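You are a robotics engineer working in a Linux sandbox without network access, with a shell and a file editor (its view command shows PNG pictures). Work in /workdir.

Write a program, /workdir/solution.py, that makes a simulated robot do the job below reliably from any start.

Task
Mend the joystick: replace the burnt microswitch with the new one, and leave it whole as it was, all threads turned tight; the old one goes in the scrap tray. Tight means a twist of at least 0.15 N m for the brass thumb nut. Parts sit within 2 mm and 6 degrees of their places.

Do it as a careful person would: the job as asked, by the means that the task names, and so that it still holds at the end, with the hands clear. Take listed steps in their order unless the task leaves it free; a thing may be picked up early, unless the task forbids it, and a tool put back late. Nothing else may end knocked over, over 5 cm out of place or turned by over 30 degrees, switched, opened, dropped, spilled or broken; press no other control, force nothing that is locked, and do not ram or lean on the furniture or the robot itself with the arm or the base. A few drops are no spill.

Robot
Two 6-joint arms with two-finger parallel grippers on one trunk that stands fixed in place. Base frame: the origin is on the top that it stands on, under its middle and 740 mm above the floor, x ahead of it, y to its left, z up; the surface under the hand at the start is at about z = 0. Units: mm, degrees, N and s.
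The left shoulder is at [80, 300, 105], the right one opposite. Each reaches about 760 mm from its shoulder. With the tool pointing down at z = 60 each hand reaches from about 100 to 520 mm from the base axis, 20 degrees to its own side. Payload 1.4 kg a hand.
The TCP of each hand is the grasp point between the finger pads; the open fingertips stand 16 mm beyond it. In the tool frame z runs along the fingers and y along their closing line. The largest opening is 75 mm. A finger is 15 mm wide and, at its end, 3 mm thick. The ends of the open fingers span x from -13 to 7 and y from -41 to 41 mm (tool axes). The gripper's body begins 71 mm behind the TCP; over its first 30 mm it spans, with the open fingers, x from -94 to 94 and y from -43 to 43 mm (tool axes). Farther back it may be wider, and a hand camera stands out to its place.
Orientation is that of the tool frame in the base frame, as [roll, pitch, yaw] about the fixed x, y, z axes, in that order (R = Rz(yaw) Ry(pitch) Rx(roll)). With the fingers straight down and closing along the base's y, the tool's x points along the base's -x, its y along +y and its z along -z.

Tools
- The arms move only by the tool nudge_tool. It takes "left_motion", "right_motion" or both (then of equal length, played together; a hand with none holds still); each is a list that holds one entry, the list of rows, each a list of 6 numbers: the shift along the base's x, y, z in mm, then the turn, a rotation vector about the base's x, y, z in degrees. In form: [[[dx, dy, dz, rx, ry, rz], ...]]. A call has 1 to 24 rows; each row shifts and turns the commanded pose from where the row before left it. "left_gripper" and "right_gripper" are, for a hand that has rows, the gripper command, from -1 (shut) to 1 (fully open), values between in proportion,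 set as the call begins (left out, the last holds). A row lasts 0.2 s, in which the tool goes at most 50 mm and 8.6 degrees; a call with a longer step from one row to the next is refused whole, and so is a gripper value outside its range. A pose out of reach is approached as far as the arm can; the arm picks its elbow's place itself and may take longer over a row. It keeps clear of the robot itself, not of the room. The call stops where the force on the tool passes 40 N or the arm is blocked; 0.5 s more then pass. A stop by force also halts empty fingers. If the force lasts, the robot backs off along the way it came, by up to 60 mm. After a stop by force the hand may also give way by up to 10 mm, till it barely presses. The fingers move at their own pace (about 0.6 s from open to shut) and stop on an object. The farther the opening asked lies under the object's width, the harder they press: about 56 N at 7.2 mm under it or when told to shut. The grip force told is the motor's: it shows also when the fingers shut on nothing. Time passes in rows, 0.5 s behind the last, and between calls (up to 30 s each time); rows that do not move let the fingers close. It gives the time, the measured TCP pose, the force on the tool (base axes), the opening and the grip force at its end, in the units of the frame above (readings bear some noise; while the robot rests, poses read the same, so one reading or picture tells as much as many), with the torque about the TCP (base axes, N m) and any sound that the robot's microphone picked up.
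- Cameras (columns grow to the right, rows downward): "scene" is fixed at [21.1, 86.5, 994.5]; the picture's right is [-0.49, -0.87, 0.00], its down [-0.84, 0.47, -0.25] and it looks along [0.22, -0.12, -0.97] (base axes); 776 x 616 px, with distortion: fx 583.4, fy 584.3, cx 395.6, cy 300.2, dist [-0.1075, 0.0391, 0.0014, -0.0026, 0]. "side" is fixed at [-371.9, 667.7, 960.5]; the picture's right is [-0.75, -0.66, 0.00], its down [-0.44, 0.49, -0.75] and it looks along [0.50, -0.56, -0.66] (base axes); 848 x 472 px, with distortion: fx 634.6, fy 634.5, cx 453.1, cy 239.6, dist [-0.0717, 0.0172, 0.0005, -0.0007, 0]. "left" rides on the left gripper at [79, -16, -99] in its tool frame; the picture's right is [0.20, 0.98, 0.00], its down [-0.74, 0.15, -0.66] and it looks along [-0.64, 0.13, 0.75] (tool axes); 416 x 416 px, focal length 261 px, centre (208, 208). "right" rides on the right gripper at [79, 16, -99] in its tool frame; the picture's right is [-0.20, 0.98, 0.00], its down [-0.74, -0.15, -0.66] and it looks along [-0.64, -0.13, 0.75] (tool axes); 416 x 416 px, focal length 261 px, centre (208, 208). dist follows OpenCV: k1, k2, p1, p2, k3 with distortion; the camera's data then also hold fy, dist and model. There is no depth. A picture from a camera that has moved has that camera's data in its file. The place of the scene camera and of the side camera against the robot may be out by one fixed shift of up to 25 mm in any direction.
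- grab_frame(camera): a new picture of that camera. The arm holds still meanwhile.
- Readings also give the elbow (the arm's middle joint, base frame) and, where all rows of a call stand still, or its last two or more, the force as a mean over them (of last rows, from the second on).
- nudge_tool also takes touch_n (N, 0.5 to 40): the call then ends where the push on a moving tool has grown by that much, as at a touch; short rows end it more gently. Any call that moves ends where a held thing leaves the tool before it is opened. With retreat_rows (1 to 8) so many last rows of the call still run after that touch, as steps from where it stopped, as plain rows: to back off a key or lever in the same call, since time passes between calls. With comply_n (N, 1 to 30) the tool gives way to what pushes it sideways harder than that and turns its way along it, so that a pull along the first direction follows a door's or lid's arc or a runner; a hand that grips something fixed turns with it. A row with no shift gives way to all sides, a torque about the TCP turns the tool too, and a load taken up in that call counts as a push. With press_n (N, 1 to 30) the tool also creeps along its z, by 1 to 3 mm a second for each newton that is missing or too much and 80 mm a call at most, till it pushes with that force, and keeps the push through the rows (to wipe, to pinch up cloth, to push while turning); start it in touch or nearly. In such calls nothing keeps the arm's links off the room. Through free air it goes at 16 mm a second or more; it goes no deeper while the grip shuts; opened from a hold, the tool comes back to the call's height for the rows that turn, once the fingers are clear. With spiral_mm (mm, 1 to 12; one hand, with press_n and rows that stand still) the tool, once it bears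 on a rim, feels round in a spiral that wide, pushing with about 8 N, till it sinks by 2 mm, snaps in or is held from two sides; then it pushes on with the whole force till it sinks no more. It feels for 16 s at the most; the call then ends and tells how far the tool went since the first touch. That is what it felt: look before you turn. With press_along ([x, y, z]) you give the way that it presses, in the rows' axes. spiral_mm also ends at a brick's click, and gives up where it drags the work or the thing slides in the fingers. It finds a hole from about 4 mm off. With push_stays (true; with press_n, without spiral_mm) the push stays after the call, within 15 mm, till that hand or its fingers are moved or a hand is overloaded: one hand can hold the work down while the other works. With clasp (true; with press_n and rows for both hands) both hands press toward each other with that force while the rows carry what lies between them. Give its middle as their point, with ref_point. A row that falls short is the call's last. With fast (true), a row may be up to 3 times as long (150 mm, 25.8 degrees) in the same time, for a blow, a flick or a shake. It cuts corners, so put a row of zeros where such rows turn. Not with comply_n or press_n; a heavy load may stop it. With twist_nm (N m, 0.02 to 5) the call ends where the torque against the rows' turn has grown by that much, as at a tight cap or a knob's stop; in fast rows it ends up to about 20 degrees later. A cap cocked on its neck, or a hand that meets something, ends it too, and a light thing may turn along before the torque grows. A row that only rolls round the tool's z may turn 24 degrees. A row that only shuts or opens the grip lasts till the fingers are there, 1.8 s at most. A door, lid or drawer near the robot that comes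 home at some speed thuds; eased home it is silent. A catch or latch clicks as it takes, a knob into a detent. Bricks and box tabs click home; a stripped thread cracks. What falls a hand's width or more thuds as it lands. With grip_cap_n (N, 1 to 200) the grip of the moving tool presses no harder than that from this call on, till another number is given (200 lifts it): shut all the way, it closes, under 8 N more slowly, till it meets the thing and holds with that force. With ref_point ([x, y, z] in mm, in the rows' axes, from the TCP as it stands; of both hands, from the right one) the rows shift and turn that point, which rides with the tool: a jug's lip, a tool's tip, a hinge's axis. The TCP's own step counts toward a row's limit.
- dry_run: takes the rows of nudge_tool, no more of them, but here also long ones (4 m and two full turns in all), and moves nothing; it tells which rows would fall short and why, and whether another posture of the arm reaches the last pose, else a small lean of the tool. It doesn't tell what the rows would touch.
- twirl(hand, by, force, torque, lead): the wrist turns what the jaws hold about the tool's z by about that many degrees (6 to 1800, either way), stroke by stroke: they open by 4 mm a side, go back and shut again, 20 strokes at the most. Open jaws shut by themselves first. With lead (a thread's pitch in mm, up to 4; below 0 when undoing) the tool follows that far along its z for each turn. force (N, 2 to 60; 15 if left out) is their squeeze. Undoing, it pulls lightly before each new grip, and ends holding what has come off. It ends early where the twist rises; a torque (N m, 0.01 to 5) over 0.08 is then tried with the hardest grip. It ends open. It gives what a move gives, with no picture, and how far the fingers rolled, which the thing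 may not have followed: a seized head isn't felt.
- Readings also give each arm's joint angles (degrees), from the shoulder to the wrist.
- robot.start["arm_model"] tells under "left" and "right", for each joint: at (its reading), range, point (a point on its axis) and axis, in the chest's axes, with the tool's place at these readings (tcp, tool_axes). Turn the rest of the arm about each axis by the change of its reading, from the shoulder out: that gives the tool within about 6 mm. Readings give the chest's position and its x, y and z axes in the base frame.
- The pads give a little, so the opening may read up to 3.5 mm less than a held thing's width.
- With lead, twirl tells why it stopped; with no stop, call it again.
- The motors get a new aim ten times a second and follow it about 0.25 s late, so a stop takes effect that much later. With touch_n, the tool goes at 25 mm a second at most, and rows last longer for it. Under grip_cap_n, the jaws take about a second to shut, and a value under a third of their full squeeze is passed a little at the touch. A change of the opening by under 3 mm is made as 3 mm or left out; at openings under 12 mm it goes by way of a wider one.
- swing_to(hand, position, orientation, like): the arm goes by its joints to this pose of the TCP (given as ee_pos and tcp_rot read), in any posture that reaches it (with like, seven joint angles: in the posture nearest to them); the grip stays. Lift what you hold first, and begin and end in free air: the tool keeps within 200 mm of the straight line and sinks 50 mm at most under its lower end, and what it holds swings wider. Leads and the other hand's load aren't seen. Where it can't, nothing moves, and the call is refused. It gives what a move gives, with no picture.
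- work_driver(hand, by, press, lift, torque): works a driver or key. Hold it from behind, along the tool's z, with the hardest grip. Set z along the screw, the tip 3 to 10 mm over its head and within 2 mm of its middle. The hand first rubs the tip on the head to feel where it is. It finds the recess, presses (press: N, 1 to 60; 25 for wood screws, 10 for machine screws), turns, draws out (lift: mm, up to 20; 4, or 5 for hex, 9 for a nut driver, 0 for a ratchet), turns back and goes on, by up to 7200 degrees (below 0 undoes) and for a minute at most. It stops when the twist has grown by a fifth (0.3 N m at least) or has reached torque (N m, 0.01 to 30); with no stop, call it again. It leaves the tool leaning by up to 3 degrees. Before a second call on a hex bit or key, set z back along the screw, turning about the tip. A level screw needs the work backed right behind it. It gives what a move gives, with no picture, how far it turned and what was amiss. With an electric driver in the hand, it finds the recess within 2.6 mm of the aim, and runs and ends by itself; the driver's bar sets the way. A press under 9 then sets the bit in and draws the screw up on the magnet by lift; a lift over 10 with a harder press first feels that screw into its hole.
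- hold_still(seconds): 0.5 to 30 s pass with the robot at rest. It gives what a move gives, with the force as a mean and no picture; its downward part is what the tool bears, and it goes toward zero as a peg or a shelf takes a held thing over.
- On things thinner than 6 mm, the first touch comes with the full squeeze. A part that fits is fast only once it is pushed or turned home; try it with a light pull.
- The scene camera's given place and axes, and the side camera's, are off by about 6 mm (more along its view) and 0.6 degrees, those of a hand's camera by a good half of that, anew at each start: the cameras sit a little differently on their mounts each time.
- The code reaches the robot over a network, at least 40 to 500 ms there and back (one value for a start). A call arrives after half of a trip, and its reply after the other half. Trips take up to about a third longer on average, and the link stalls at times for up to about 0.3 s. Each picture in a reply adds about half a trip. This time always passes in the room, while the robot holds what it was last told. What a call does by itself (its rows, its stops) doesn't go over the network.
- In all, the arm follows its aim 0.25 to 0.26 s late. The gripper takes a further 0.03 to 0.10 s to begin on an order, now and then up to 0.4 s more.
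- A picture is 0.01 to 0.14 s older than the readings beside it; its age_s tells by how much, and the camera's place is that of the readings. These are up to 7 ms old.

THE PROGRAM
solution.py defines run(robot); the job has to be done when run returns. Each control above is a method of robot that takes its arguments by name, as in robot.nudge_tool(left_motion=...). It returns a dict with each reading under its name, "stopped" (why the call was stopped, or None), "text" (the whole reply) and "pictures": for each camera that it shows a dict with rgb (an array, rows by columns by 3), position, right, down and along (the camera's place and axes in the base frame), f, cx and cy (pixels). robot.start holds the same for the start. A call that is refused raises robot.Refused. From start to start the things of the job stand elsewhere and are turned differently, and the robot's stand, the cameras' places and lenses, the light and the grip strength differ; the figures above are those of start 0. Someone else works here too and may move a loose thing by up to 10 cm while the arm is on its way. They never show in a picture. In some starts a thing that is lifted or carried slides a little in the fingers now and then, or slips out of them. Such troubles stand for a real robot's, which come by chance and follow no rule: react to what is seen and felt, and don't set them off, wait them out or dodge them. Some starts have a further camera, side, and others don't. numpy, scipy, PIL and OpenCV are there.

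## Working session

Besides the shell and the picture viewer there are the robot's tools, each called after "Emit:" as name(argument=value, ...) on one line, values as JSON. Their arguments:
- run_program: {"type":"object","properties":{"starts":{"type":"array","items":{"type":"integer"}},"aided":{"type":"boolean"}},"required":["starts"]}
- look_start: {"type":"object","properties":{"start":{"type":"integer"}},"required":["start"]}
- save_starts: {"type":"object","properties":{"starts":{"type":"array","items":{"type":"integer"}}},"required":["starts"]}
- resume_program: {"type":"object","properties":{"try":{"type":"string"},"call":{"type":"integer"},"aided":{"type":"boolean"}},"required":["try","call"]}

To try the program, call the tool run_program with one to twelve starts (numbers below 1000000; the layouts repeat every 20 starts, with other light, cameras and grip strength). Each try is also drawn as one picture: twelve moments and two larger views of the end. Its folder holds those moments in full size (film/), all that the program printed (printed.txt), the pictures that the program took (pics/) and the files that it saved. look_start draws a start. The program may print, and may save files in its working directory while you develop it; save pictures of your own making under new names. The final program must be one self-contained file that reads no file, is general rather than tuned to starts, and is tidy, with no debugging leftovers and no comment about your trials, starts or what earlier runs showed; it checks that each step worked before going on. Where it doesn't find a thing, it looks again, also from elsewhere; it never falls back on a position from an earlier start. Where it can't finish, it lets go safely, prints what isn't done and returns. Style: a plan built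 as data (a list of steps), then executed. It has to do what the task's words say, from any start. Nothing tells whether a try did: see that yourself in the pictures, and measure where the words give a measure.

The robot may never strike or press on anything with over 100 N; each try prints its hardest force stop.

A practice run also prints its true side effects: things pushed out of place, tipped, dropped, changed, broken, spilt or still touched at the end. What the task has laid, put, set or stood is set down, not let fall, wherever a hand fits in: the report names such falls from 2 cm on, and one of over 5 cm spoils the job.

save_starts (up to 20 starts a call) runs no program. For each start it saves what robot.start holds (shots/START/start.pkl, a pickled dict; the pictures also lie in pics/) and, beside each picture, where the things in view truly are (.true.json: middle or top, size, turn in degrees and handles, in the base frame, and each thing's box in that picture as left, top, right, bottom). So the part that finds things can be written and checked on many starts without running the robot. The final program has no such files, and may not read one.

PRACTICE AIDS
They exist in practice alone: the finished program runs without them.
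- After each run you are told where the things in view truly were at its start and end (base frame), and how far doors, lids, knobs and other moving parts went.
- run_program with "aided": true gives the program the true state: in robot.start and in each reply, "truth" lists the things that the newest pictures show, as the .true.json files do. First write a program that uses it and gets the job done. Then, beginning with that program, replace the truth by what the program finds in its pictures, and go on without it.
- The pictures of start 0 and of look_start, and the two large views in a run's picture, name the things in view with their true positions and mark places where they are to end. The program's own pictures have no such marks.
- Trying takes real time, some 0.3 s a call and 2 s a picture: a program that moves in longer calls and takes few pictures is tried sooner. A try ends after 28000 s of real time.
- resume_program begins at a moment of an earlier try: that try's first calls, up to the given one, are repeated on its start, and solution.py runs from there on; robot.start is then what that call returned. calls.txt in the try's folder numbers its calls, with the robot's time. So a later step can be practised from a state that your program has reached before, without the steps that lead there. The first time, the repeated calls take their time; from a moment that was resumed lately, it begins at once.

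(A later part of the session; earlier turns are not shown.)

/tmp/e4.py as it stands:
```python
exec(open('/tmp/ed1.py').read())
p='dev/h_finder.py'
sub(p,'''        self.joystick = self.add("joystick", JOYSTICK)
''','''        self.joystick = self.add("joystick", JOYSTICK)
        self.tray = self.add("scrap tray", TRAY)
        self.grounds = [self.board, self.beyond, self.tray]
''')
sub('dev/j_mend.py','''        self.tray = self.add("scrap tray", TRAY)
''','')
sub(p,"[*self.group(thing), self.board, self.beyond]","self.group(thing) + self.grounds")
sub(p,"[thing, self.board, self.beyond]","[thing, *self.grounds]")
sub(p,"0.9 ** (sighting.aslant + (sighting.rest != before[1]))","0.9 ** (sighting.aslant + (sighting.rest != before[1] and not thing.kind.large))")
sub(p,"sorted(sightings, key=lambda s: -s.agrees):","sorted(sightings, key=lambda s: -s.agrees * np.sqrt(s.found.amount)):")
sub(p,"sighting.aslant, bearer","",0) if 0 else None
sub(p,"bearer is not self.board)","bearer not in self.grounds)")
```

```bash
cd /workdir && ls dev tools && wc -l dev/*.py && cat tools/e4.py && cat dev/a_geom.py dev/b_shape.py
```

```text
dev:
a_geom.py
b_shape.py
c_vision.py
d_parts.py
e_arm.py
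f_hand.py
g_bench.py
h_finder.py
i_carry.py
j_mend.py
k_plan.py
x_base.py

tools:
__pycache__
ba.py
cover.py
crop.py
e1.py
e2.py
e3.py
e4.py
fing.py
fing0.py
fnd.py
geo1.py
geo2.py
geo3.py
geo4.py
kerr.py
kerr2.py
kin0.py
lag.py
lag2.py
ld.py
m1.py
mock.py
mont.py
plan.py
rep.py
seg.sh
shots.py
summ.py
x2.py
xp.py
    72 dev/a_geom.py
   128 dev/b_shape.py
   227 dev/c_vision.py
   173 dev/d_parts.py
    48 dev/e_arm.py
   280 dev/f_hand.py
   237 dev/g_bench.py
   284 dev/h_finder.py
   279 dev/i_carry.py
   349 dev/j_mend.py
    49 dev/k_plan.py
    41 dev/x_base.py
  2167 total
# start//100: 1 plain run, 2 run with the fingers opened on the way (recovery test), 3 nut turn-overs, 4 plate flips
exec(open('/workdir/tools/xp.py').read())
_plain=_run
def tries(b,f,*a):
    for i in range(3):
        try: return f(*a)
        except Trouble as e: print('Trouble:',e); b.recover()
def turn(b,L,part,ends,key):
    tries(b,b.turn_over,part,ends)
    P,rest=part.true_pose(),part.rest
    tries(b,b.find,part)
    print('RESULT',part.name,'expected',rest,P[:3,3].round(),'found',part.rest,part.place[:3,3].round(),part.lost,last_truth(L,key))
def with_drops(L,n):
    rng=np.random.default_rng(n); names=['left nut','right nut','dust guard','gate plate','link board','burnt switch','new switch']
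    todo={(k,ph) for k in names for ph in ((0,1) if 'switch' not in k else (0,)) if rng.random()<RATE}; print('DROPS',todo)
    real=Log.__getattr__(L,'nudge_tool'); grip={}
    def nudge(**k):
        h=next(h for h in CUR['b'].hands if h.name+'_motion' in k); g=h.name+'_gripper'; grip[g]=k.get(g,grip.get(g)); w=where()
        key=h.held and (h.held.name,int('switch' not in h.held.name and CUR['b'].named('new switch').seat is not None)); rows=k[h.name+'_motion'][0]
        if key in todo and len(rows)>3 and ('/go/' in w or ('/pick/line' in w and rng.random()<.2)):
            todo.remove(key); j=rng.integers(1,len(rows)); M=h.name+'_motion'
            r=real(**{M:[rows[:j]]}); print('DROP',key,'#%d'%len(L.log),r[h.name+'_ee_pos'])
            real(**{M:[[[0]*6]],g:min(grip[g]+.5,1)}); real(**{M:[rows[j:]]})
            r=real(**{M:[[[0]*6]],g:grip[g]}); return r
        return real(**k)
    L.nudge_tool=nudge; _plain(L)
RATE=.33
wrapm(Finder,'find',after=lambda r,b,t: t.kind.leans and 'truth' in b.hands[0].robot.start and b.hands[0].robot.log[-1][0]=='grab_frame' and 'close_look' in SHOTS[-1]['tag'] and SHOTS[-1]['n']==len(b.hands[0].robot.log) and not SHOTS[-1].get('told') and (SHOTS[-1].update(told=1) or print('FOUND',t.name,t.heart()[:3,3].round(),'rest',t.rest,'tilt',round(tilt_of(t.footing(t.place))),[x for x in last_truth(b.hands[0].robot,'') if norm(np.array(x[1])-t.heart()[:3,3])<35])))
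def _run(L):
    n=start_number(); kind=n//100%10
    if kind==1: return _plain(L)
    if kind==2: return with_drops(L,n)
    b=Mender(L); tries(b,b.survey)
    if kind==3:
        s=b.named('left nut'); tries(b,b.unscrew,s)
        for sense in (-1,1,-1,1):
            for i in range(4):
                r=wrap(s.rest-90*sense); turn(b,L,s,[(180 if r==-180 else int(r),10*sense)],'brass')
    if kind==4:
        for k in ('left nut','right nut'): tries(b,b.unscrew,b.named(k))
        g=b.named('dust guard')
        for i in range(2): tries(b,b.park,g); tries(b,b.mount,g)
        for k in ('dust guard','gate plate','link board'): tries(b,b.park,b.named(k))
        for k in ('link board','dust guard','gate plate'):
            for i in range(2): r=180-b.named(k).rest; turn(b,L,b.named(k),[(r,66),(r,-66)],k[:4])
MINUTES=45
from dataclasses import dataclass
from itertools import product

import cv2
import numpy as np
from scipy.linalg import block_diag
from scipy.ndimage import gaussian_filter1d, grey_opening, minimum_filter
from scipy.spatial.transform import Rotation

HANDS = ("left", "right")


# ---------------------------------------------------------------- poses (4 x 4; mm, degrees)

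def pose(p=(0, 0, 0), turn=(0, 0, 0)):
    T = np.eye(4)
    T[:3, :3] = cv2.Rodrigues(np.radians(np.asarray(turn, float)))[0]
    T[:3, 3] = p
    return T


def flat(x, y, z=0.0, yaw=0.0):
    return pose((x, y, z), (0, 0, yaw))


def inv(T):
    U = np.eye(4)
    U[:3, :3] = T[:3, :3].T
    U[:3, 3] = -T[:3, :3].T @ T[:3, 3]
    return U


def apply(T, points):
    return np.asarray(points, float) @ T[:3, :3].T + T[:3, 3]


def gap(A, B):
    """Shift and turn, in the outer frame's axes, that take pose B to pose A."""
    turn = Rotation.from_matrix(A[:3, :3] @ B[:3, :3].T).as_rotvec(degrees=True)
    return np.r_[A[:3, 3] - B[:3, 3], turn]


def moved(T, step):
    """The pose after a shift and a turn about its own origin, in the outer frame's axes."""
    step = np.r_[step, np.zeros(6 - len(step))]
    U = pose(turn=step[3:]) @ T
    U[:3, 3] = T[:3, 3] + step[:3]
    return U


def raised(T, height):
    return moved(T, (0, 0, height))


def yaw_of(T):
    return np.degrees(np.arctan2(T[1, 0], T[0, 0]))


def tilt_of(T):
    return np.degrees(np.arccos(np.clip(T[2, 2], -1, 1)))


def wrap(angle, period=360.0):
    return (angle + period / 2) % period - period / 2


def unit(v):
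    return v / (np.linalg.norm(v, axis=-1, keepdims=True) + 1e-12)


norm = np.linalg.norm

# ---------------------------------------------------------------- shapes

# Surface colours: hue, hue tolerance, least and most saturation, least and most brightness.
COLOURS = {
    "any": (0, 1e4, -1, 2, -1, 9),
    "grey": (0, 1e4, -1, 0.35, 0.06, 9),
    "white": (0, 1e4, -1, 0.30, 0.30, 9),
    "black": (0, 1e4, -1, 0.30, -1, 0.35),
    "red": (3, 12, 0.25, 2, 0.05, 9),
    "yellow": (50, 12, 0.30, 2, 0.10, 9),
    "brass": (44, 18, 0.15, 2, 0.10, 9),
    "green": (145, 28, 0.22, 2, 0.03, 9),
    "blue": (205, 15, 0.20, 2, 0.10, 9),
    "orange": (24, 10, 0.50, 2, 0.15, 9),
    "brown": (17, 14, 0.40, 2, -1, 0.50),
}
COLOUR = {name: k for k, name in enumerate(COLOURS)}
COLOUR_TABLE = np.array(list(COLOURS.values()), float)
SHARP, SMOOTH, MARK = range(3)
PLANES = 18
UP = np.array([0.0, 0.0, 1.0])


def rectangle(sx, sy, r=0.0, at=(0, 0), n=3):
    """Outline of a rectangle with rounded corners, anticlockwise."""
    points = []
    for k, (i, j) in enumerate(((1, 1), (-1, 1), (-1, -1), (1, -1))):
        for a in np.radians(90 * k + np.linspace(0, 90, n + 1 if r else 1)):
            points.append((i * (sx / 2 - r) + r * np.cos(a), j * (sy / 2 - r) + r * np.sin(a)))
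    return np.array(points) + at


def circle(r, at=(0, 0), n=16):
    a = np.arange(n) * 2 * np.pi / n
    return r * 2 / (1 + np.cos(np.pi / n) * 0.5 + np.cos(np.pi / n) ** 0.5 * 0.5) * np.c_[np.cos(a), np.sin(a)] + at


class Shape:
    """A rigid thing as convex solids, which hide things, and short pieces of edge."""

    def __init__(self, piece=6.0):
        self.piece = piece
        self.edge_rows, self.solid_rows = [], []
        self.corners = []

    def edge(self, a, b, n1, n2, kind=SHARP, inside="any"):
        a, b = np.asarray(a, float), np.asarray(b, float)
        n = max(1, int(norm(b - a) / self.piece + 0.513))
        for k in range(n):
            self.edge_rows.append(np.r_[a + (b - a) * (k + 0.5) / n, (b - a) / (2 * n), n1, n2, kind, COLOUR[inside]])

    def solid(self, planes, colour, corners):
        spare = np.tile([0, 0, 1, 1e6], (PLANES - len(planes), 1))
        self.solid_rows.append((np.vstack([planes, spare]), COLOUR[colour]))
        self.corners.append(np.asarray(corners, float))

    def prism(self, outline, z0, z1, colour, top=True, foot=True, sides=True):
        after = np.roll(outline, -1, axis=0)
        along = unit(after - outline)
        out = np.c_[along[:, 1], -along[:, 0], np.zeros(len(along))]
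        for k, (a, b) in enumerate(zip(outline, after)):
            if top:
                self.edge((*a, z1), (*b, z1), out[k], UP)
            if foot:
                self.edge((*a, z0), (*b, z0), out[k], -UP)
            if sides:
                self.edge((*a, z0), (*a, z1), out[k], out[k - 1], SHARP if out[k] @ out[k - 1] < 0.5 else SMOOTH)
        walls = np.c_[out, np.sum(out[:, :2] * outline, axis=1)]
        corners = [(*p, z) for p in outline for z in (z0, z1)]
        self.solid(np.vstack([[0, 0, 1, z1], [0, 0, -1, -z0], walls]), colour, corners)
        return self

    def loft(self, rings, colour):
        """A body through rings of four corners each, anticlockwise, from the lowest to the highest."""
        for k, (low, high) in enumerate(zip(rings, rings[1:])):
            out = unit(np.cross(np.roll(low, -1, axis=0) - low, high - low))
            for i in range(4):
                self.edge(low[i], high[i], out[i], out[i - 1])
                if k == len(rings) - 2:
                    self.edge(high[i], high[(i + 1) % 4], out[i], UP)
            ends = [[0, 0, 1, high[0, 2]], [0, 0, -1, -low[0, 2]]]
            self.solid(np.vstack([ends, np.c_[out, np.sum(out * low, axis=1)]]), colour, np.vstack([low, high]))
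        return self

    def mark(self, outline, z, inside="any", facing=UP):
        """The rim of a hole or a label on a level face."""
        for a, b in zip(outline, np.roll(outline, -1, axis=0)):
            self.edge((*a, z), (*b, z), facing, unit(np.r_[a[1] - b[1], b[0] - a[0], 0]), MARK, inside)
        return self

    def done(self, heart=(0, 0, 0)):
        self.heart = np.array(heart, float)
        rows = np.array(self.edge_rows).reshape(-1, 14)
        self.mid, self.half, self.n1, self.n2 = (rows[:, k:k + 3] for k in (0, 3, 6, 9))
        self.kind, self.inside = rows[:, 12].astype(int), rows[:, 13].astype(int)
        self.planes = np.array([planes for planes, _ in self.solid_rows])
        self.colours = np.array([colour for _, colour in self.solid_rows])
        centres = np.array([(c.min(0) + c.max(0)) / 2 for c in self.corners])
        self.balls = np.c_[centres, [norm(c - m, axis=1).max() for c, m in zip(self.corners, centres)]]
        return self

    def distance(self, points):
        """No point is nearer to it than this."""
        rough = norm(points[:, None] - self.balls[:, :3], axis=2).min(axis=0) - self.balls[:, 3]
        planes = self.planes[rough < 30]
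        if not len(planes):
            return 30.0
        return (planes[..., :3] @ points.T - planes[..., 3:]).max(axis=1).min()

    def hit(self, origin, rays):
        """Depth, colour and face number of what each ray meets first."""
        depth, colour = np.full(len(rays), np.inf), np.zeros(len(rays), int)
        face = np.full(len(rays), -1)
        to_ball = self.balls[:, :3] - origin
        near = np.sum(to_ball ** 2, axis=1) - (unit(rays) @ to_ball.T) ** 2 <= self.balls[:, 3] ** 2
        for k in np.flatnonzero(near.any(axis=0)):
            i = np.flatnonzero(near[:, k])
            speed = rays[i] @ self.planes[k, :, :3].T
            speed[np.abs(speed) < 1e-12] = 1e-12
            t = (self.planes[k, :, 3] - self.planes[k, :, :3] @ origin) / speed
            entries = np.where(speed < 0, t, -np.inf)
            enter, leave = entries.max(axis=1), np.where(speed > 0, t, np.inf).min(axis=1)
            first = (enter < leave) & (enter > 0) & (enter < depth[i])
            depth[i[first]], colour[i[first]] = enter[first], self.colours[k]
            face[i[first]] = k * PLANES + entries.argmax(axis=1)[first]
        return depth, colour, face
```

```bash
cd /workdir && cat dev/c_vision.py dev/d_parts.py
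```

```text
# ---------------------------------------------------------------- fitting shapes to pictures

def likeness(rgb, colour):
    """How well colours (1 is white) pass for the surface colours with these numbers, from 0 to 1."""
    rgb = np.maximum(rgb, 0).astype(np.float32)
    hsv = cv2.cvtColor(rgb.reshape(-1, 1, 3), cv2.COLOR_RGB2HSV).reshape(rgb.shape)
    hue, spread, s0, s1, v0, v1 = np.moveaxis(COLOUR_TABLE[colour], -1, 0)
    value = hsv[..., 2]
    saturation = hsv[..., 1] * value / (value + 0.05)
    off = (np.maximum(np.abs(wrap(hsv[..., 0] - hue)) - spread, 0) / 8) ** 2
    off = off + (np.maximum(np.maximum(s0 - saturation, saturation - s1), 0) / 0.08) ** 2
    off = off + (np.maximum(np.maximum(v0 - value, value - v1), 0) / (0.03 + 0.2 * value)) ** 2
    return np.exp(-0.5 * off)


class Picture:
    """A hand camera's picture. Shapes are given to it with their poses in the camera's frame."""

    def __init__(self, data):
        self.rgb = np.ascontiguousarray(data["rgb"] / 255.0, np.float32)
        self.f = data["f"]
        self.centre = np.array([data["cx"], data["cy"]]) - 0.5
        self.size = np.array(self.rgb.shape[1::-1])
        self.read_pose = np.eye(4)
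        axes = np.array([data["right"], data["down"], data["along"]]).T
        self.read_pose[:3, :3] = Rotation.from_matrix(axes).as_matrix()
        self.read_pose[:3, 3] = data["position"]

    def project(self, points):
        return points[..., :2] / np.maximum(points[..., 2:], 1.0) * self.f + self.centre

    def rays(self, pixels):
        return np.concatenate([(pixels - self.centre) / self.f, np.ones((*pixels.shape[:-1], 1))], axis=-1)

    def grid(self, step):
        return np.stack(np.meshgrid(*(np.arange(step / 2, n, step) for n in self.size)), axis=-1)

    def within(self, pixels, margin=2):
        return np.all((pixels >= margin) & (pixels <= self.size - 1 - margin), axis=-1)

    def sample(self, pixels):
        grid = pixels.reshape(len(pixels), -1, 2).astype(np.float32)
        colours = cv2.remap(self.rgb, grid[..., 0], grid[..., 1], cv2.INTER_LINEAR, borderMode=cv2.BORDER_REPLICATE)
        return colours.reshape(*pixels.shape[:-1], 3)

    def trace(self, pixels, bodies):
        """Depth, colour, face and body number of what the pixels should show."""
        rays = self.rays(pixels)
        depth = np.full(len(rays), np.inf)
        colour, face, body = np.zeros(len(rays), int), np.full(len(rays), -1), np.full(len(rays), -1)
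        for k, (shape, T) in enumerate(bodies):
            d, c, f = shape.hit(inv(T)[:3, 3], rays @ T[:3, :3])
            nearer = d < depth
            depth[nearer], colour[nearer], face[nearer], body[nearer] = d[nearer], c[nearer], f[nearer], k
        return depth, colour, face, body


class Outline:
    """The pieces of edge of some bodies that a picture should show, and the edges found near them."""

    def __init__(self, picture, bodies, others, reach, veils=()):
        mid, half, n1, n2 = (np.vstack([getattr(s, name) @ T[:3, :3].T for s, T in bodies])
                             for name in ("mid", "half", "n1", "n2"))
        mid += np.vstack([np.tile(T[:3, 3], (len(s.mid), 1)) for s, T in bodies])
        kind, inside = (np.concatenate([getattr(s, name) for s, _ in bodies]) for name in ("kind", "inside"))
        f1, f2 = -np.sum(n1 * unit(mid), axis=1), -np.sum(n2 * unit(mid), axis=1)
        facing = np.select([kind == SHARP, kind == SMOOTH], [np.maximum(f1, f2) > 0, f1 * f2 < 0], f1 > 0.1)
        at = picture.project(mid)
        span = picture.project(mid + half) - at
        keep = np.flatnonzero(facing & (mid[:, 2] > 15) & picture.within(at, 4) & (norm(span, axis=1) > 0.4))
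        across = unit(span[keep]) @ [[0, 1], [-1, 0]]
        probes = np.vstack([at[keep], at[keep] - 1.5 * across, at[keep] + 1.5 * across])
        depth, colour, face, body = (a.reshape(3, -1) for a in picture.trace(probes, [*bodies, *others]))
        z = mid[keep, 2]
        marked = kind[keep] == MARK
        seen = depth[0] > z - 1.0
        seen &= marked | (face[1] != face[2]) | (body[1] != body[2])
        seen &= np.all((body[1:] < len(bodies)) | (depth[1:] > z - 8), axis=0)
        for shift in ((0, 0), (4, 0), (-4, 0), (0, 4)) if veils else ():
            seen &= picture.trace(at[keep] + shift, veils)[0] > z
        inward = np.sum((picture.project(mid[keep] + n2[keep]) - at[keep]) * across, axis=1) > 0
        colour[1] = np.where(marked & ~inward, inside[keep], colour[1])
        colour[2] = np.where(marked & inward, inside[keep], colour[2])
        self.index = keep = keep[seen]
        self.points, self.at, self.span, self.across = mid[keep], at[keep], span[keep], across[seen]
        self.colours = colour[1:, seen]
        crease = (self.colours[0] == self.colours[1]) & (self.colours[0] != COLOUR["any"])
        self.weight = np.minimum(norm(self.span, axis=1) / 3.0, 1.0) * np.where(crease, 0.35, 1.0)
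        self.picture = picture
        if len(keep):
            self.find_edges(reach)

    def find_edges(self, reach, most=6):
        steps = np.arange(-reach - 3, reach + 3.01, 0.5)
        count = np.arange(len(self.at))[:, None]
        line = self.at[:, None] + steps[:, None] * self.across[:, None]
        band = line[:, :, None] + np.linspace(-0.8, 0.8, 5)[:, None] * self.span[:, None, None]
        profile = self.picture.sample(band).mean(axis=2)
        slope = norm(gaussian_filter1d(profile, 1.4, axis=1, order=1), axis=2) * 2
        slope *= self.picture.within(line, 1)
        before, after = profile[:, :-8], profile[:, 8:]
        left, middle, right = slope[:, 3:-5], slope[:, 4:-4], slope[:, 5:-3]
        strength = (middle / (0.012 + 0.07 * np.maximum(before.max(axis=2), after.max(axis=2)))) ** 3
        worth = strength / (1 + strength) * ((middle > left) & (middle >= right))
        worth *= 0.1 + 0.9 * likeness(before, self.colours[0][:, None])
        worth *= 0.1 + 0.9 * likeness(after, self.colours[1][:, None])
        place = steps[4:-4] + 0.25 * (left - right) / np.minimum(left - 2 * middle + right, -1e-9)
        best = np.argsort(-worth, axis=1)[:, :most + reach // 4]
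        self.worth = worth[count, best]
        self.place = np.where(self.worth > 0, place[count, best], 0.0)

    def rates(self, frame):
        """Pixels that each piece goes across itself for a shift or turn of the bodies in that frame's axes."""
        x, y, z = self.points.T
        u, v = self.across.T
        by_shift = self.picture.f * np.c_[u / z, v / z, -(u * x + v * y) / z ** 2]
        by_turn = np.radians(np.cross(self.points - frame[:3, 3], by_shift))
        return np.c_[by_shift @ frame[:3, :3], by_turn @ frame[:3, :3]]

    def match(self, offsets, blur):
        """Score of the pieces at these offsets, with the edge that each is drawn to and how firmly."""
        near = self.worth * np.exp(-0.5 * ((self.place - offsets[..., None]) / blur) ** 2)
        total = near.sum(axis=-1)
        aim = (near * self.place).sum(axis=-1) / (total + 1e-12)
        score = np.log1p(np.minimum(total, 1.0) / 0.08) @ self.weight
        return score, aim, self.weight * total / (total + 0.08)


@dataclass
class Fit:
    """Where a frame lies in the camera's frame, and how much of the outline was found there."""
    T: np.ndarray
    share: float = 0.0
    amount: float = 0.0
    step: np.ndarray = None        # from the guess, in its own axes
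    sureness: np.ndarray = None    # inverse covariance of what the picture tells about that step
    told: np.ndarray = None        # the sureness times the step that the picture alone tells
    outline: Outline = None

    @property
    def good(self):
        return self.share > 0.42 and self.amount > 4


def fit(picture, parts, guess, doubt, others=(), veils=(), evidence=0.35):
    """Fit parts (shapes with poses in a frame) to a picture.

    guess is the frame's pose in the camera's frame; doubt is the covariance of its shift and turn in its own axes.
    """
    spread = np.linalg.cholesky(doubt + 1e-8 * np.eye(6))
    state, outline = np.zeros(6), None
    random = np.random.default_rng(0)
    for stage in range(4):
        T = guess @ pose(*np.split(spread @ state, 2))
        bodies = [(shape, T @ place) for shape, place in parts]
        outline = Outline(picture, bodies, others, 3, veils)
        if len(outline.at) < 6:
            return Fit(guess)
        rates = outline.rates(T) @ spread
        sway = np.sqrt(np.mean(np.sum(rates ** 2, axis=1)))
        starts, blurs = state[None], (0.9, 0.7, 0.6, 0.6)
        if stage == 0 or (stage == 1 and sway > 4):
            scale = 1.0 if stage == 0 else 2.5 / sway
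            outline.find_edges(int(np.clip(3.5 * sway * scale + 2, 4, 48)))
            starts, blur = seek(outline, rates, state, scale, sway * scale, random, evidence)
            blurs = np.geomspace(blur, 0.8, 8)
        for blur in blurs:
            _, aim, grip = outline.match((starts - state) @ rates.T, blur)
            pull = rates.T * grip[:, None] * evidence / blur ** 2
            starts = np.linalg.solve(pull @ rates + np.eye(6), pull @ (aim + rates @ state)[..., None])[..., 0]
        score, _, grip = outline.match((starts - state) @ rates.T, blurs[-1])
        best = np.argmax(evidence * score - 0.5 * np.sum(starts ** 2, axis=1))
        state, grip = starts[best], grip[best]
    rates = outline.rates(T)
    sureness = rates.T * grip @ rates * evidence / 0.6 ** 2
    step = spread @ state
    told = np.linalg.solve(spread.T, state) + sureness @ step
    return Fit(guess @ pose(*np.split(step, 2)), grip.sum() / outline.weight.sum(), grip.sum(), step, sureness, told, outline)


def seek(outline, rates, state, scale, sway, random, evidence):
    """The most promising of many trial states."""
    blur = float(np.clip(sway / 4, 1.0, 3.0))
    steps = np.arange(-52, 52.01, 0.5)
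    near = outline.worth[:, None] * np.exp(-0.5 * ((outline.place[:, None] - steps[:, None]) / blur) ** 2)
    table = np.log1p(np.minimum(near.sum(axis=2), 1.0) / 0.08) * outline.weight[:, None]
    trials = state + scale * random.normal(size=(int(np.clip(400 * sway, 200, 4000)), 6)) * 1.2
    trials[0] = state
    cells = np.clip(np.rint(((trials - state) @ rates.T + 52) * 2).astype(int), 0, len(steps) - 1)
    score = evidence * table[np.arange(len(table)), cells].sum(axis=1) - 0.5 * np.sum(trials ** 2, axis=1)
    return trials[np.r_[0, np.argsort(-score)[:24]]], blur


def paint(picture, bodies, others):
    """How well the pixels that the bodies should cover have their colours: for each colour (share, pixels)."""
    corners = picture.project(np.vstack([apply(T, np.vstack(shape.corners)) for shape, T in bodies]))
    low, high = (np.clip(end, 0, picture.size - 1) for end in (corners.min(axis=0), corners.max(axis=0)))
    step = max(0.7, norm(high - low) / 120)
    pixels = np.stack(np.meshgrid(*(np.arange(a, b + 0.1, step) for a, b in zip(low, high))), axis=-1).reshape(-1, 2)
    _, colour, _, body = picture.trace(pixels, [*bodies, *others])
    like, own = likeness(picture.sample(pixels), colour), (body >= 0) & (body < len(bodies))
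    return {name: (like[own & (colour == k)].mean(), np.sum(own & (colour == k)) * step ** 2)
            for name, k in COLOUR.items() if name != "any" and np.any(own & (colour == k))}


def stands_out(picture, body, others):
    """The share of a body's pixels whose colours hardly occur on the open ground round it, nor belong to what is behind."""
    corners = picture.project(apply(body[1], np.vstack(body[0].corners)))
    middle = corners.mean(axis=0)
    offsets = np.random.default_rng(0).uniform(-1, 1, (1500, 2)) * norm(corners - middle, axis=1).max() * 1.8
    offsets = offsets[picture.within(middle + offsets)]
    hit, near = picture.trace(middle + offsets, [body, *others])[3], picture.trace(middle + 0.75 * offsets, [body])[3]
    own, ground = offsets[hit == 0], offsets[(hit < 0) & (near < 0)]
    if min(len(own), len(ground)) < 10:
        return 0.5
    behind = picture.trace(middle + own, others)[1]
    own, ground = (picture.sample(middle + pixels) for pixels in (own, ground))
    belong = (behind > COLOUR["white"]) & (likeness(own, behind) > 0.5)
    return np.mean(~belong & (np.mean(norm(np.sqrt(own[:, None]) - np.sqrt(ground), axis=2) < 0.07, axis=1) < 0.02))


def paint_share(painted):
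    """One figure for all colours, in which small patches count as much as large ones."""
    shares, weights = np.array([(share, min(area / 20, 1)) for share, area in painted.values()] + [(0, 0.01)]).T
    return shares @ weights / weights.sum()


# ---------------------------------------------------------------- the hand and the joystick's parts

FINGER = ((-60, -70, 5.9, 3.8, 28), (-48, -62.2, 5.9, 3.1, 22.3), (-25, -41.2, 5.9, 1.74, 12.6),
          (-12.1, -28.9, 5.75, 0.69, 7.4), (14.35, -5.9, 5.7, 0.0, 2.75))   # z, x from, x to, y from, y to
TIP = 14.35


def finger_shape(side):
    rings = []
    for z, x0, x1, inner, outer in FINGER:
        y0, y1 = sorted((side * inner, side * outer))
        rings.append(np.array([(x1, y1, z), (x0, y1, z), (x0, y0, z), (x1, y0, z)]))
    return Shape(4).loft(rings, "black").done()


FINGERS = {side: finger_shape(side) for side in (1, -1)}
PALM = Shape().prism(rectangle(100, 150, at=(-28, 0)), -100, -60, "black").done()
WHOLE_HAND = (Shape().prism(rectangle(195, 150, at=(3, 0)), -260, -60, "any")
              .prism(rectangle(80, 130, at=(-32, 0)), -60, TIP, "any").done())


def fingers_at(width):
    return [(shape, flat(0, side * width / 2)) for side, shape in FINGERS.items()]


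def block(*spans):
    """Points on the faces of a box."""
    grid = np.stack(np.meshgrid(*(np.linspace(a, b, int((b - a) / 22) + 2) for a, b in spans)), axis=-1).reshape(-1, 3)
    return grid[np.any((grid == grid.min(axis=0)) | (grid == grid.max(axis=0)), axis=1)]


HAND_BODY = np.vstack([block((-82, 36), (-48, 48), (-130, -70)), block((50, 100), (-38, 38), (-130, -78)),
                       block((-100, -82), (-45, 45), (-80, -58)), block((-95, 5), (-42, 42), (-260, -150))])
WRIST_BALL = 62 * unit(block(*[(-11, 11)] * 3))   # round each of the wrist's joints


def hand_hull(width):
    return np.vstack([HAND_BODY, *(apply(T, np.vstack([s.mid[::2], *s.corners])) for s, T in fingers_at(width))])


# The robot stops where one of these balls on a hand (x, y, z, radius) would meet a rod of its body (ends, radius).
# They are given for the left hand.
HAND_BALLS = np.array([(1, 60, -57, 22), (6, -62, -55, 18), (-47, 30, -62, 54), (-85, -59, -68, 31), (90, -19, -109, 27),
                       (-75, 2, -127, 50), (-7, 36, -5, 30), (-6, -34, -8, 33), (-44, -20, -72, 64), (45, -9, -101, 20),
                       (109, -28, -62, 0), (-153, 33, -226, 20)], float)
BODY_RODS = np.array([(36, 0, 0, -158, 0, 500, 8), (0, 0, 0, 0, 0, 32, 39), (60, 300, 0, 60, 300, 101, 51),
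                      (74, 217, 50, 74, 383, 50, 13), (74, 217, 20, 74, 383, 20, 13)], float)


def nominal_mount(hand):
    side = 1 if hand == "left" else -1
    axes = np.array([[side * 0.203, 0.979, 0], [-0.738, side * 0.153, -0.657], [-0.644, side * 0.133, 0.754]])
    T = pose((79.15, -16.4 * side, -99.3))
    T[:3, :3] = Rotation.from_matrix(axes.T).as_matrix()
    return T


# Heights in the joystick, from its underside.
HOUSING_TOP, LINK_SEAT, GATE_SEAT, GUARD_SEAT, NUT_SEAT, STUD_TOP = 77.6, 87.6, 94.6, 103.6, 111.6, 118.5
STUD_Y, PEG_HEIGHT, PITCH = 45.0, 9.0, 1.0
SWITCH_SEATS = [flat(0, 0, HOUSING_TOP, yaw) @ flat(0, 25) for yaw in (0, 90, 180, 270)]
BOARD_TOP, TRAY_FLOOR = 10.0, 4.0


@dataclass(eq=False)
class Kind:
    """A kind of thing. Its frame lies in the middle of its underside, and it is gripped across its x."""
    shape: Shape
    size: tuple = ()
    colour: str = "any"
    label: tuple = ()            # size of a white patch in the middle of its top
    symmetry: float = 180        # the turn after which it looks the same; 0 if it is round
    decks: tuple = ()            # heights at which something may come to lie on it
    rests: tuple = (0,)          # the angles by which it is tipped when it lies on one face or another
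    axis: tuple = (1, 0, 0)      # that it is tipped about
    leans: tuple = ()            # of the tool that grips it, the best first
    room: float = 14             # how much wider than it the jaws open
    tip_gap: float = 2.8         # of the fingertips over what it stands on
    give: float = 0.3            # by which the tool's axes may be off, in degrees
    across: tuple = ()           # the most and the least that it measures, if it can be gripped across its y too

    @property
    def large(self):
        return min(self.size[:2]) > 40

    def extent(self, rest):
        return np.abs(pose(turn=np.multiply(self.axis, rest))[:3, :3]) @ self.size

    def lying(self, rest, tipped=0):
        """Its pose over the origin at one of its rests; from there it may be tipped up about an edge."""
        T = flat(0, 0, self.extent(rest)[2] / 2) @ pose(turn=np.multiply(self.axis, rest)) @ flat(0, 0, -self.size[2] / 2)
        edge = pose(np.sign(tipped) * np.cross(self.axis, UP) * self.extent(rest) / 2)
        return edge @ pose(turn=np.multiply(self.axis, tipped)) @ inv(edge) @ T


def joystick_kind():
    s = Shape().prism(rectangle(100, 150), 0, 8, "grey")
    for k in (1, -1):
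        s.prism(rectangle(60, 5, at=(0, k * 62.5)), 8, 65, "grey", top=False)
        for j in (1, -1):
            s.prism(circle(4, (j * 20, k * 62), 8), 66.6, 68, "grey", foot=False)
        s.prism(circle(5.6, (0, k * STUD_Y), 12), HOUSING_TOP, LINK_SEAT, "white", foot=False)
        s.prism(circle(2.9, (0, k * STUD_Y), 8), LINK_SEAT, STUD_TOP - 0.5, "any", foot=False)
    s.prism(rectangle(65, 135), 65, 66.6, "grey", top=False, sides=False)
    s.prism(rectangle(70.4, 106.4, 2, n=2), 66.6, HOUSING_TOP - 1, "white")
    s.prism(circle(11.5), HOUSING_TOP, 86.3, "black").prism(circle(6, n=12), 86.3, 103, "black", foot=False)
    return Kind(s.done((0, 0, 90)), (70, 106, HOUSING_TOP), "white", decks=(8, HOUSING_TOP, STUD_TOP))


def plate_kind(colour, height, windows):
    s = Shape().prism(rectangle(56, 106, 4.5), 5, height, colour)
    for k in (1, -1):
        foot, hole = rectangle(40, 14, at=(0, k * STUD_Y)), circle(3.7, (0, k * STUD_Y), 12)
        s.prism(foot, 0, 5, colour, top=False).mark(foot, 5, colour, -UP).mark(hole, height).mark(hole, 0, facing=-UP)
    for window in windows:
        s.mark(window, height).mark(window, 5, facing=-UP)
    return Kind(s.done((0, 0, height - 1)), (56, 106, height), colour, decks=(height,), rests=(0, 180),
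                leans=(10, 18, 26), tip_gap=min(height - 2, 5.5))


def switch_kind(colour, label):
    s = Shape(3).prism(rectangle(28, 16, 1.5, n=1), 0, 10, colour)
    s.prism(rectangle(13.5, 8.4), 10, 10.02, label, foot=False, sides=False)
    for k in (1, -1):
        hole = circle(2, (k * 10.6, k * 4.5), 6)
        s.mark(hole, 10).mark(hole, 0, facing=-UP)
    for x in (-6, 5):
        s.prism(rectangle(0.8, 5, at=(x, 10.5)), 3, 7, "brass")
    s.prism(rectangle(21, 0.7, at=(-0.5, -10.8)), 3, 7, "any").prism(rectangle(4, 2, at=(5, -9)), 3.5, 6.5, "red")
    return Kind(s.done((0, 0, 8)), (28, 16, 10), colour, (13, 8) if label == "white" else (), symmetry=360, decks=(10,),
                rests=(0, 180, 90, -90), axis=(0, 1, 0), leans=(14, 22, 6, 30, -8, 38, -20), room=10, across=(24, 16))


def nut_kind():
    s = Shape().prism(circle(12), 3, 12.5, "brass", foot=False).mark(circle(12), 3, "brass", -UP)
    s.prism(circle(9.5), 0, 3, "brass", top=False, foot=False, sides=False).mark(circle(9.5), 0, "brass", -UP)
    s.mark(circle(3, n=8), 0, facing=-UP)
    return Kind(s.done((0, 0, 10)), (24, 24, 12.5), "brass", symmetry=0, rests=(0, 180, 90, -90),
                leans=(0,), room=16, tip_gap=4.2, give=9)


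def tray_kind():
    s = Shape().prism(rectangle(90, 70, 7), 0, TRAY_FLOOR, "orange", top=False, sides=False)
    for k in (1, -1):
        s.prism(rectangle(80, 3, at=(0, k * 33.5)), 0, 22, "orange", foot=False, sides=False)
        s.prism(rectangle(3, 60, at=(k * 43.5, 0)), 0, 22, "orange", foot=False, sides=False)
    return Kind(s.done((0, 0, 15)), (90, 70, 22), "orange", decks=(TRAY_FLOOR,))


def stand_kind():
    s = Shape().prism(circle(45, n=8), 0, 45, "any")
    for y in (300, -300):
        s.prism(circle(45, (60, y), 8), 0, 130, "any").prism(rectangle(70, 200, at=(60, y)), 0, 14, "any")
    return Kind(s.done())


def beyond_kind():
    """The room round the board, in its frame, that belongs to the leaflet and other things."""
    s = Shape(200).prism(rectangle(200, 500, at=(275, 0)), 0, 270, "any")
    for y in (490, -490):
        s.prism(rectangle(500, 300, at=(100, y)), 0, 65, "any")
    return Kind(s.done())


JOYSTICK, TRAY, NUT, STAND, BEYOND = joystick_kind(), tray_kind(), nut_kind(), stand_kind(), beyond_kind()
GUARD = plate_kind("red", 8, [rectangle(30, 4, at=(0, k * 10)) for k in range(-2, 3)])
GATE = plate_kind("yellow", 9, [rectangle(24, 24)])
LINK = plate_kind("green", 7, [circle(13)])
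SWITCH, BURNT_SWITCH = switch_kind("black", "white"), switch_kind("brown", "black")
BOARD = Kind(Shape(20).prism(rectangle(260, 600), 0, BOARD_TOP - 0.2, "any", top=False, sides=False)
             .prism(rectangle(260, 600), BOARD_TOP - 0.2, BOARD_TOP, "blue", foot=False, sides=False).done(),
             (260, 600, BOARD_TOP), "blue", decks=(BOARD_TOP,))
```

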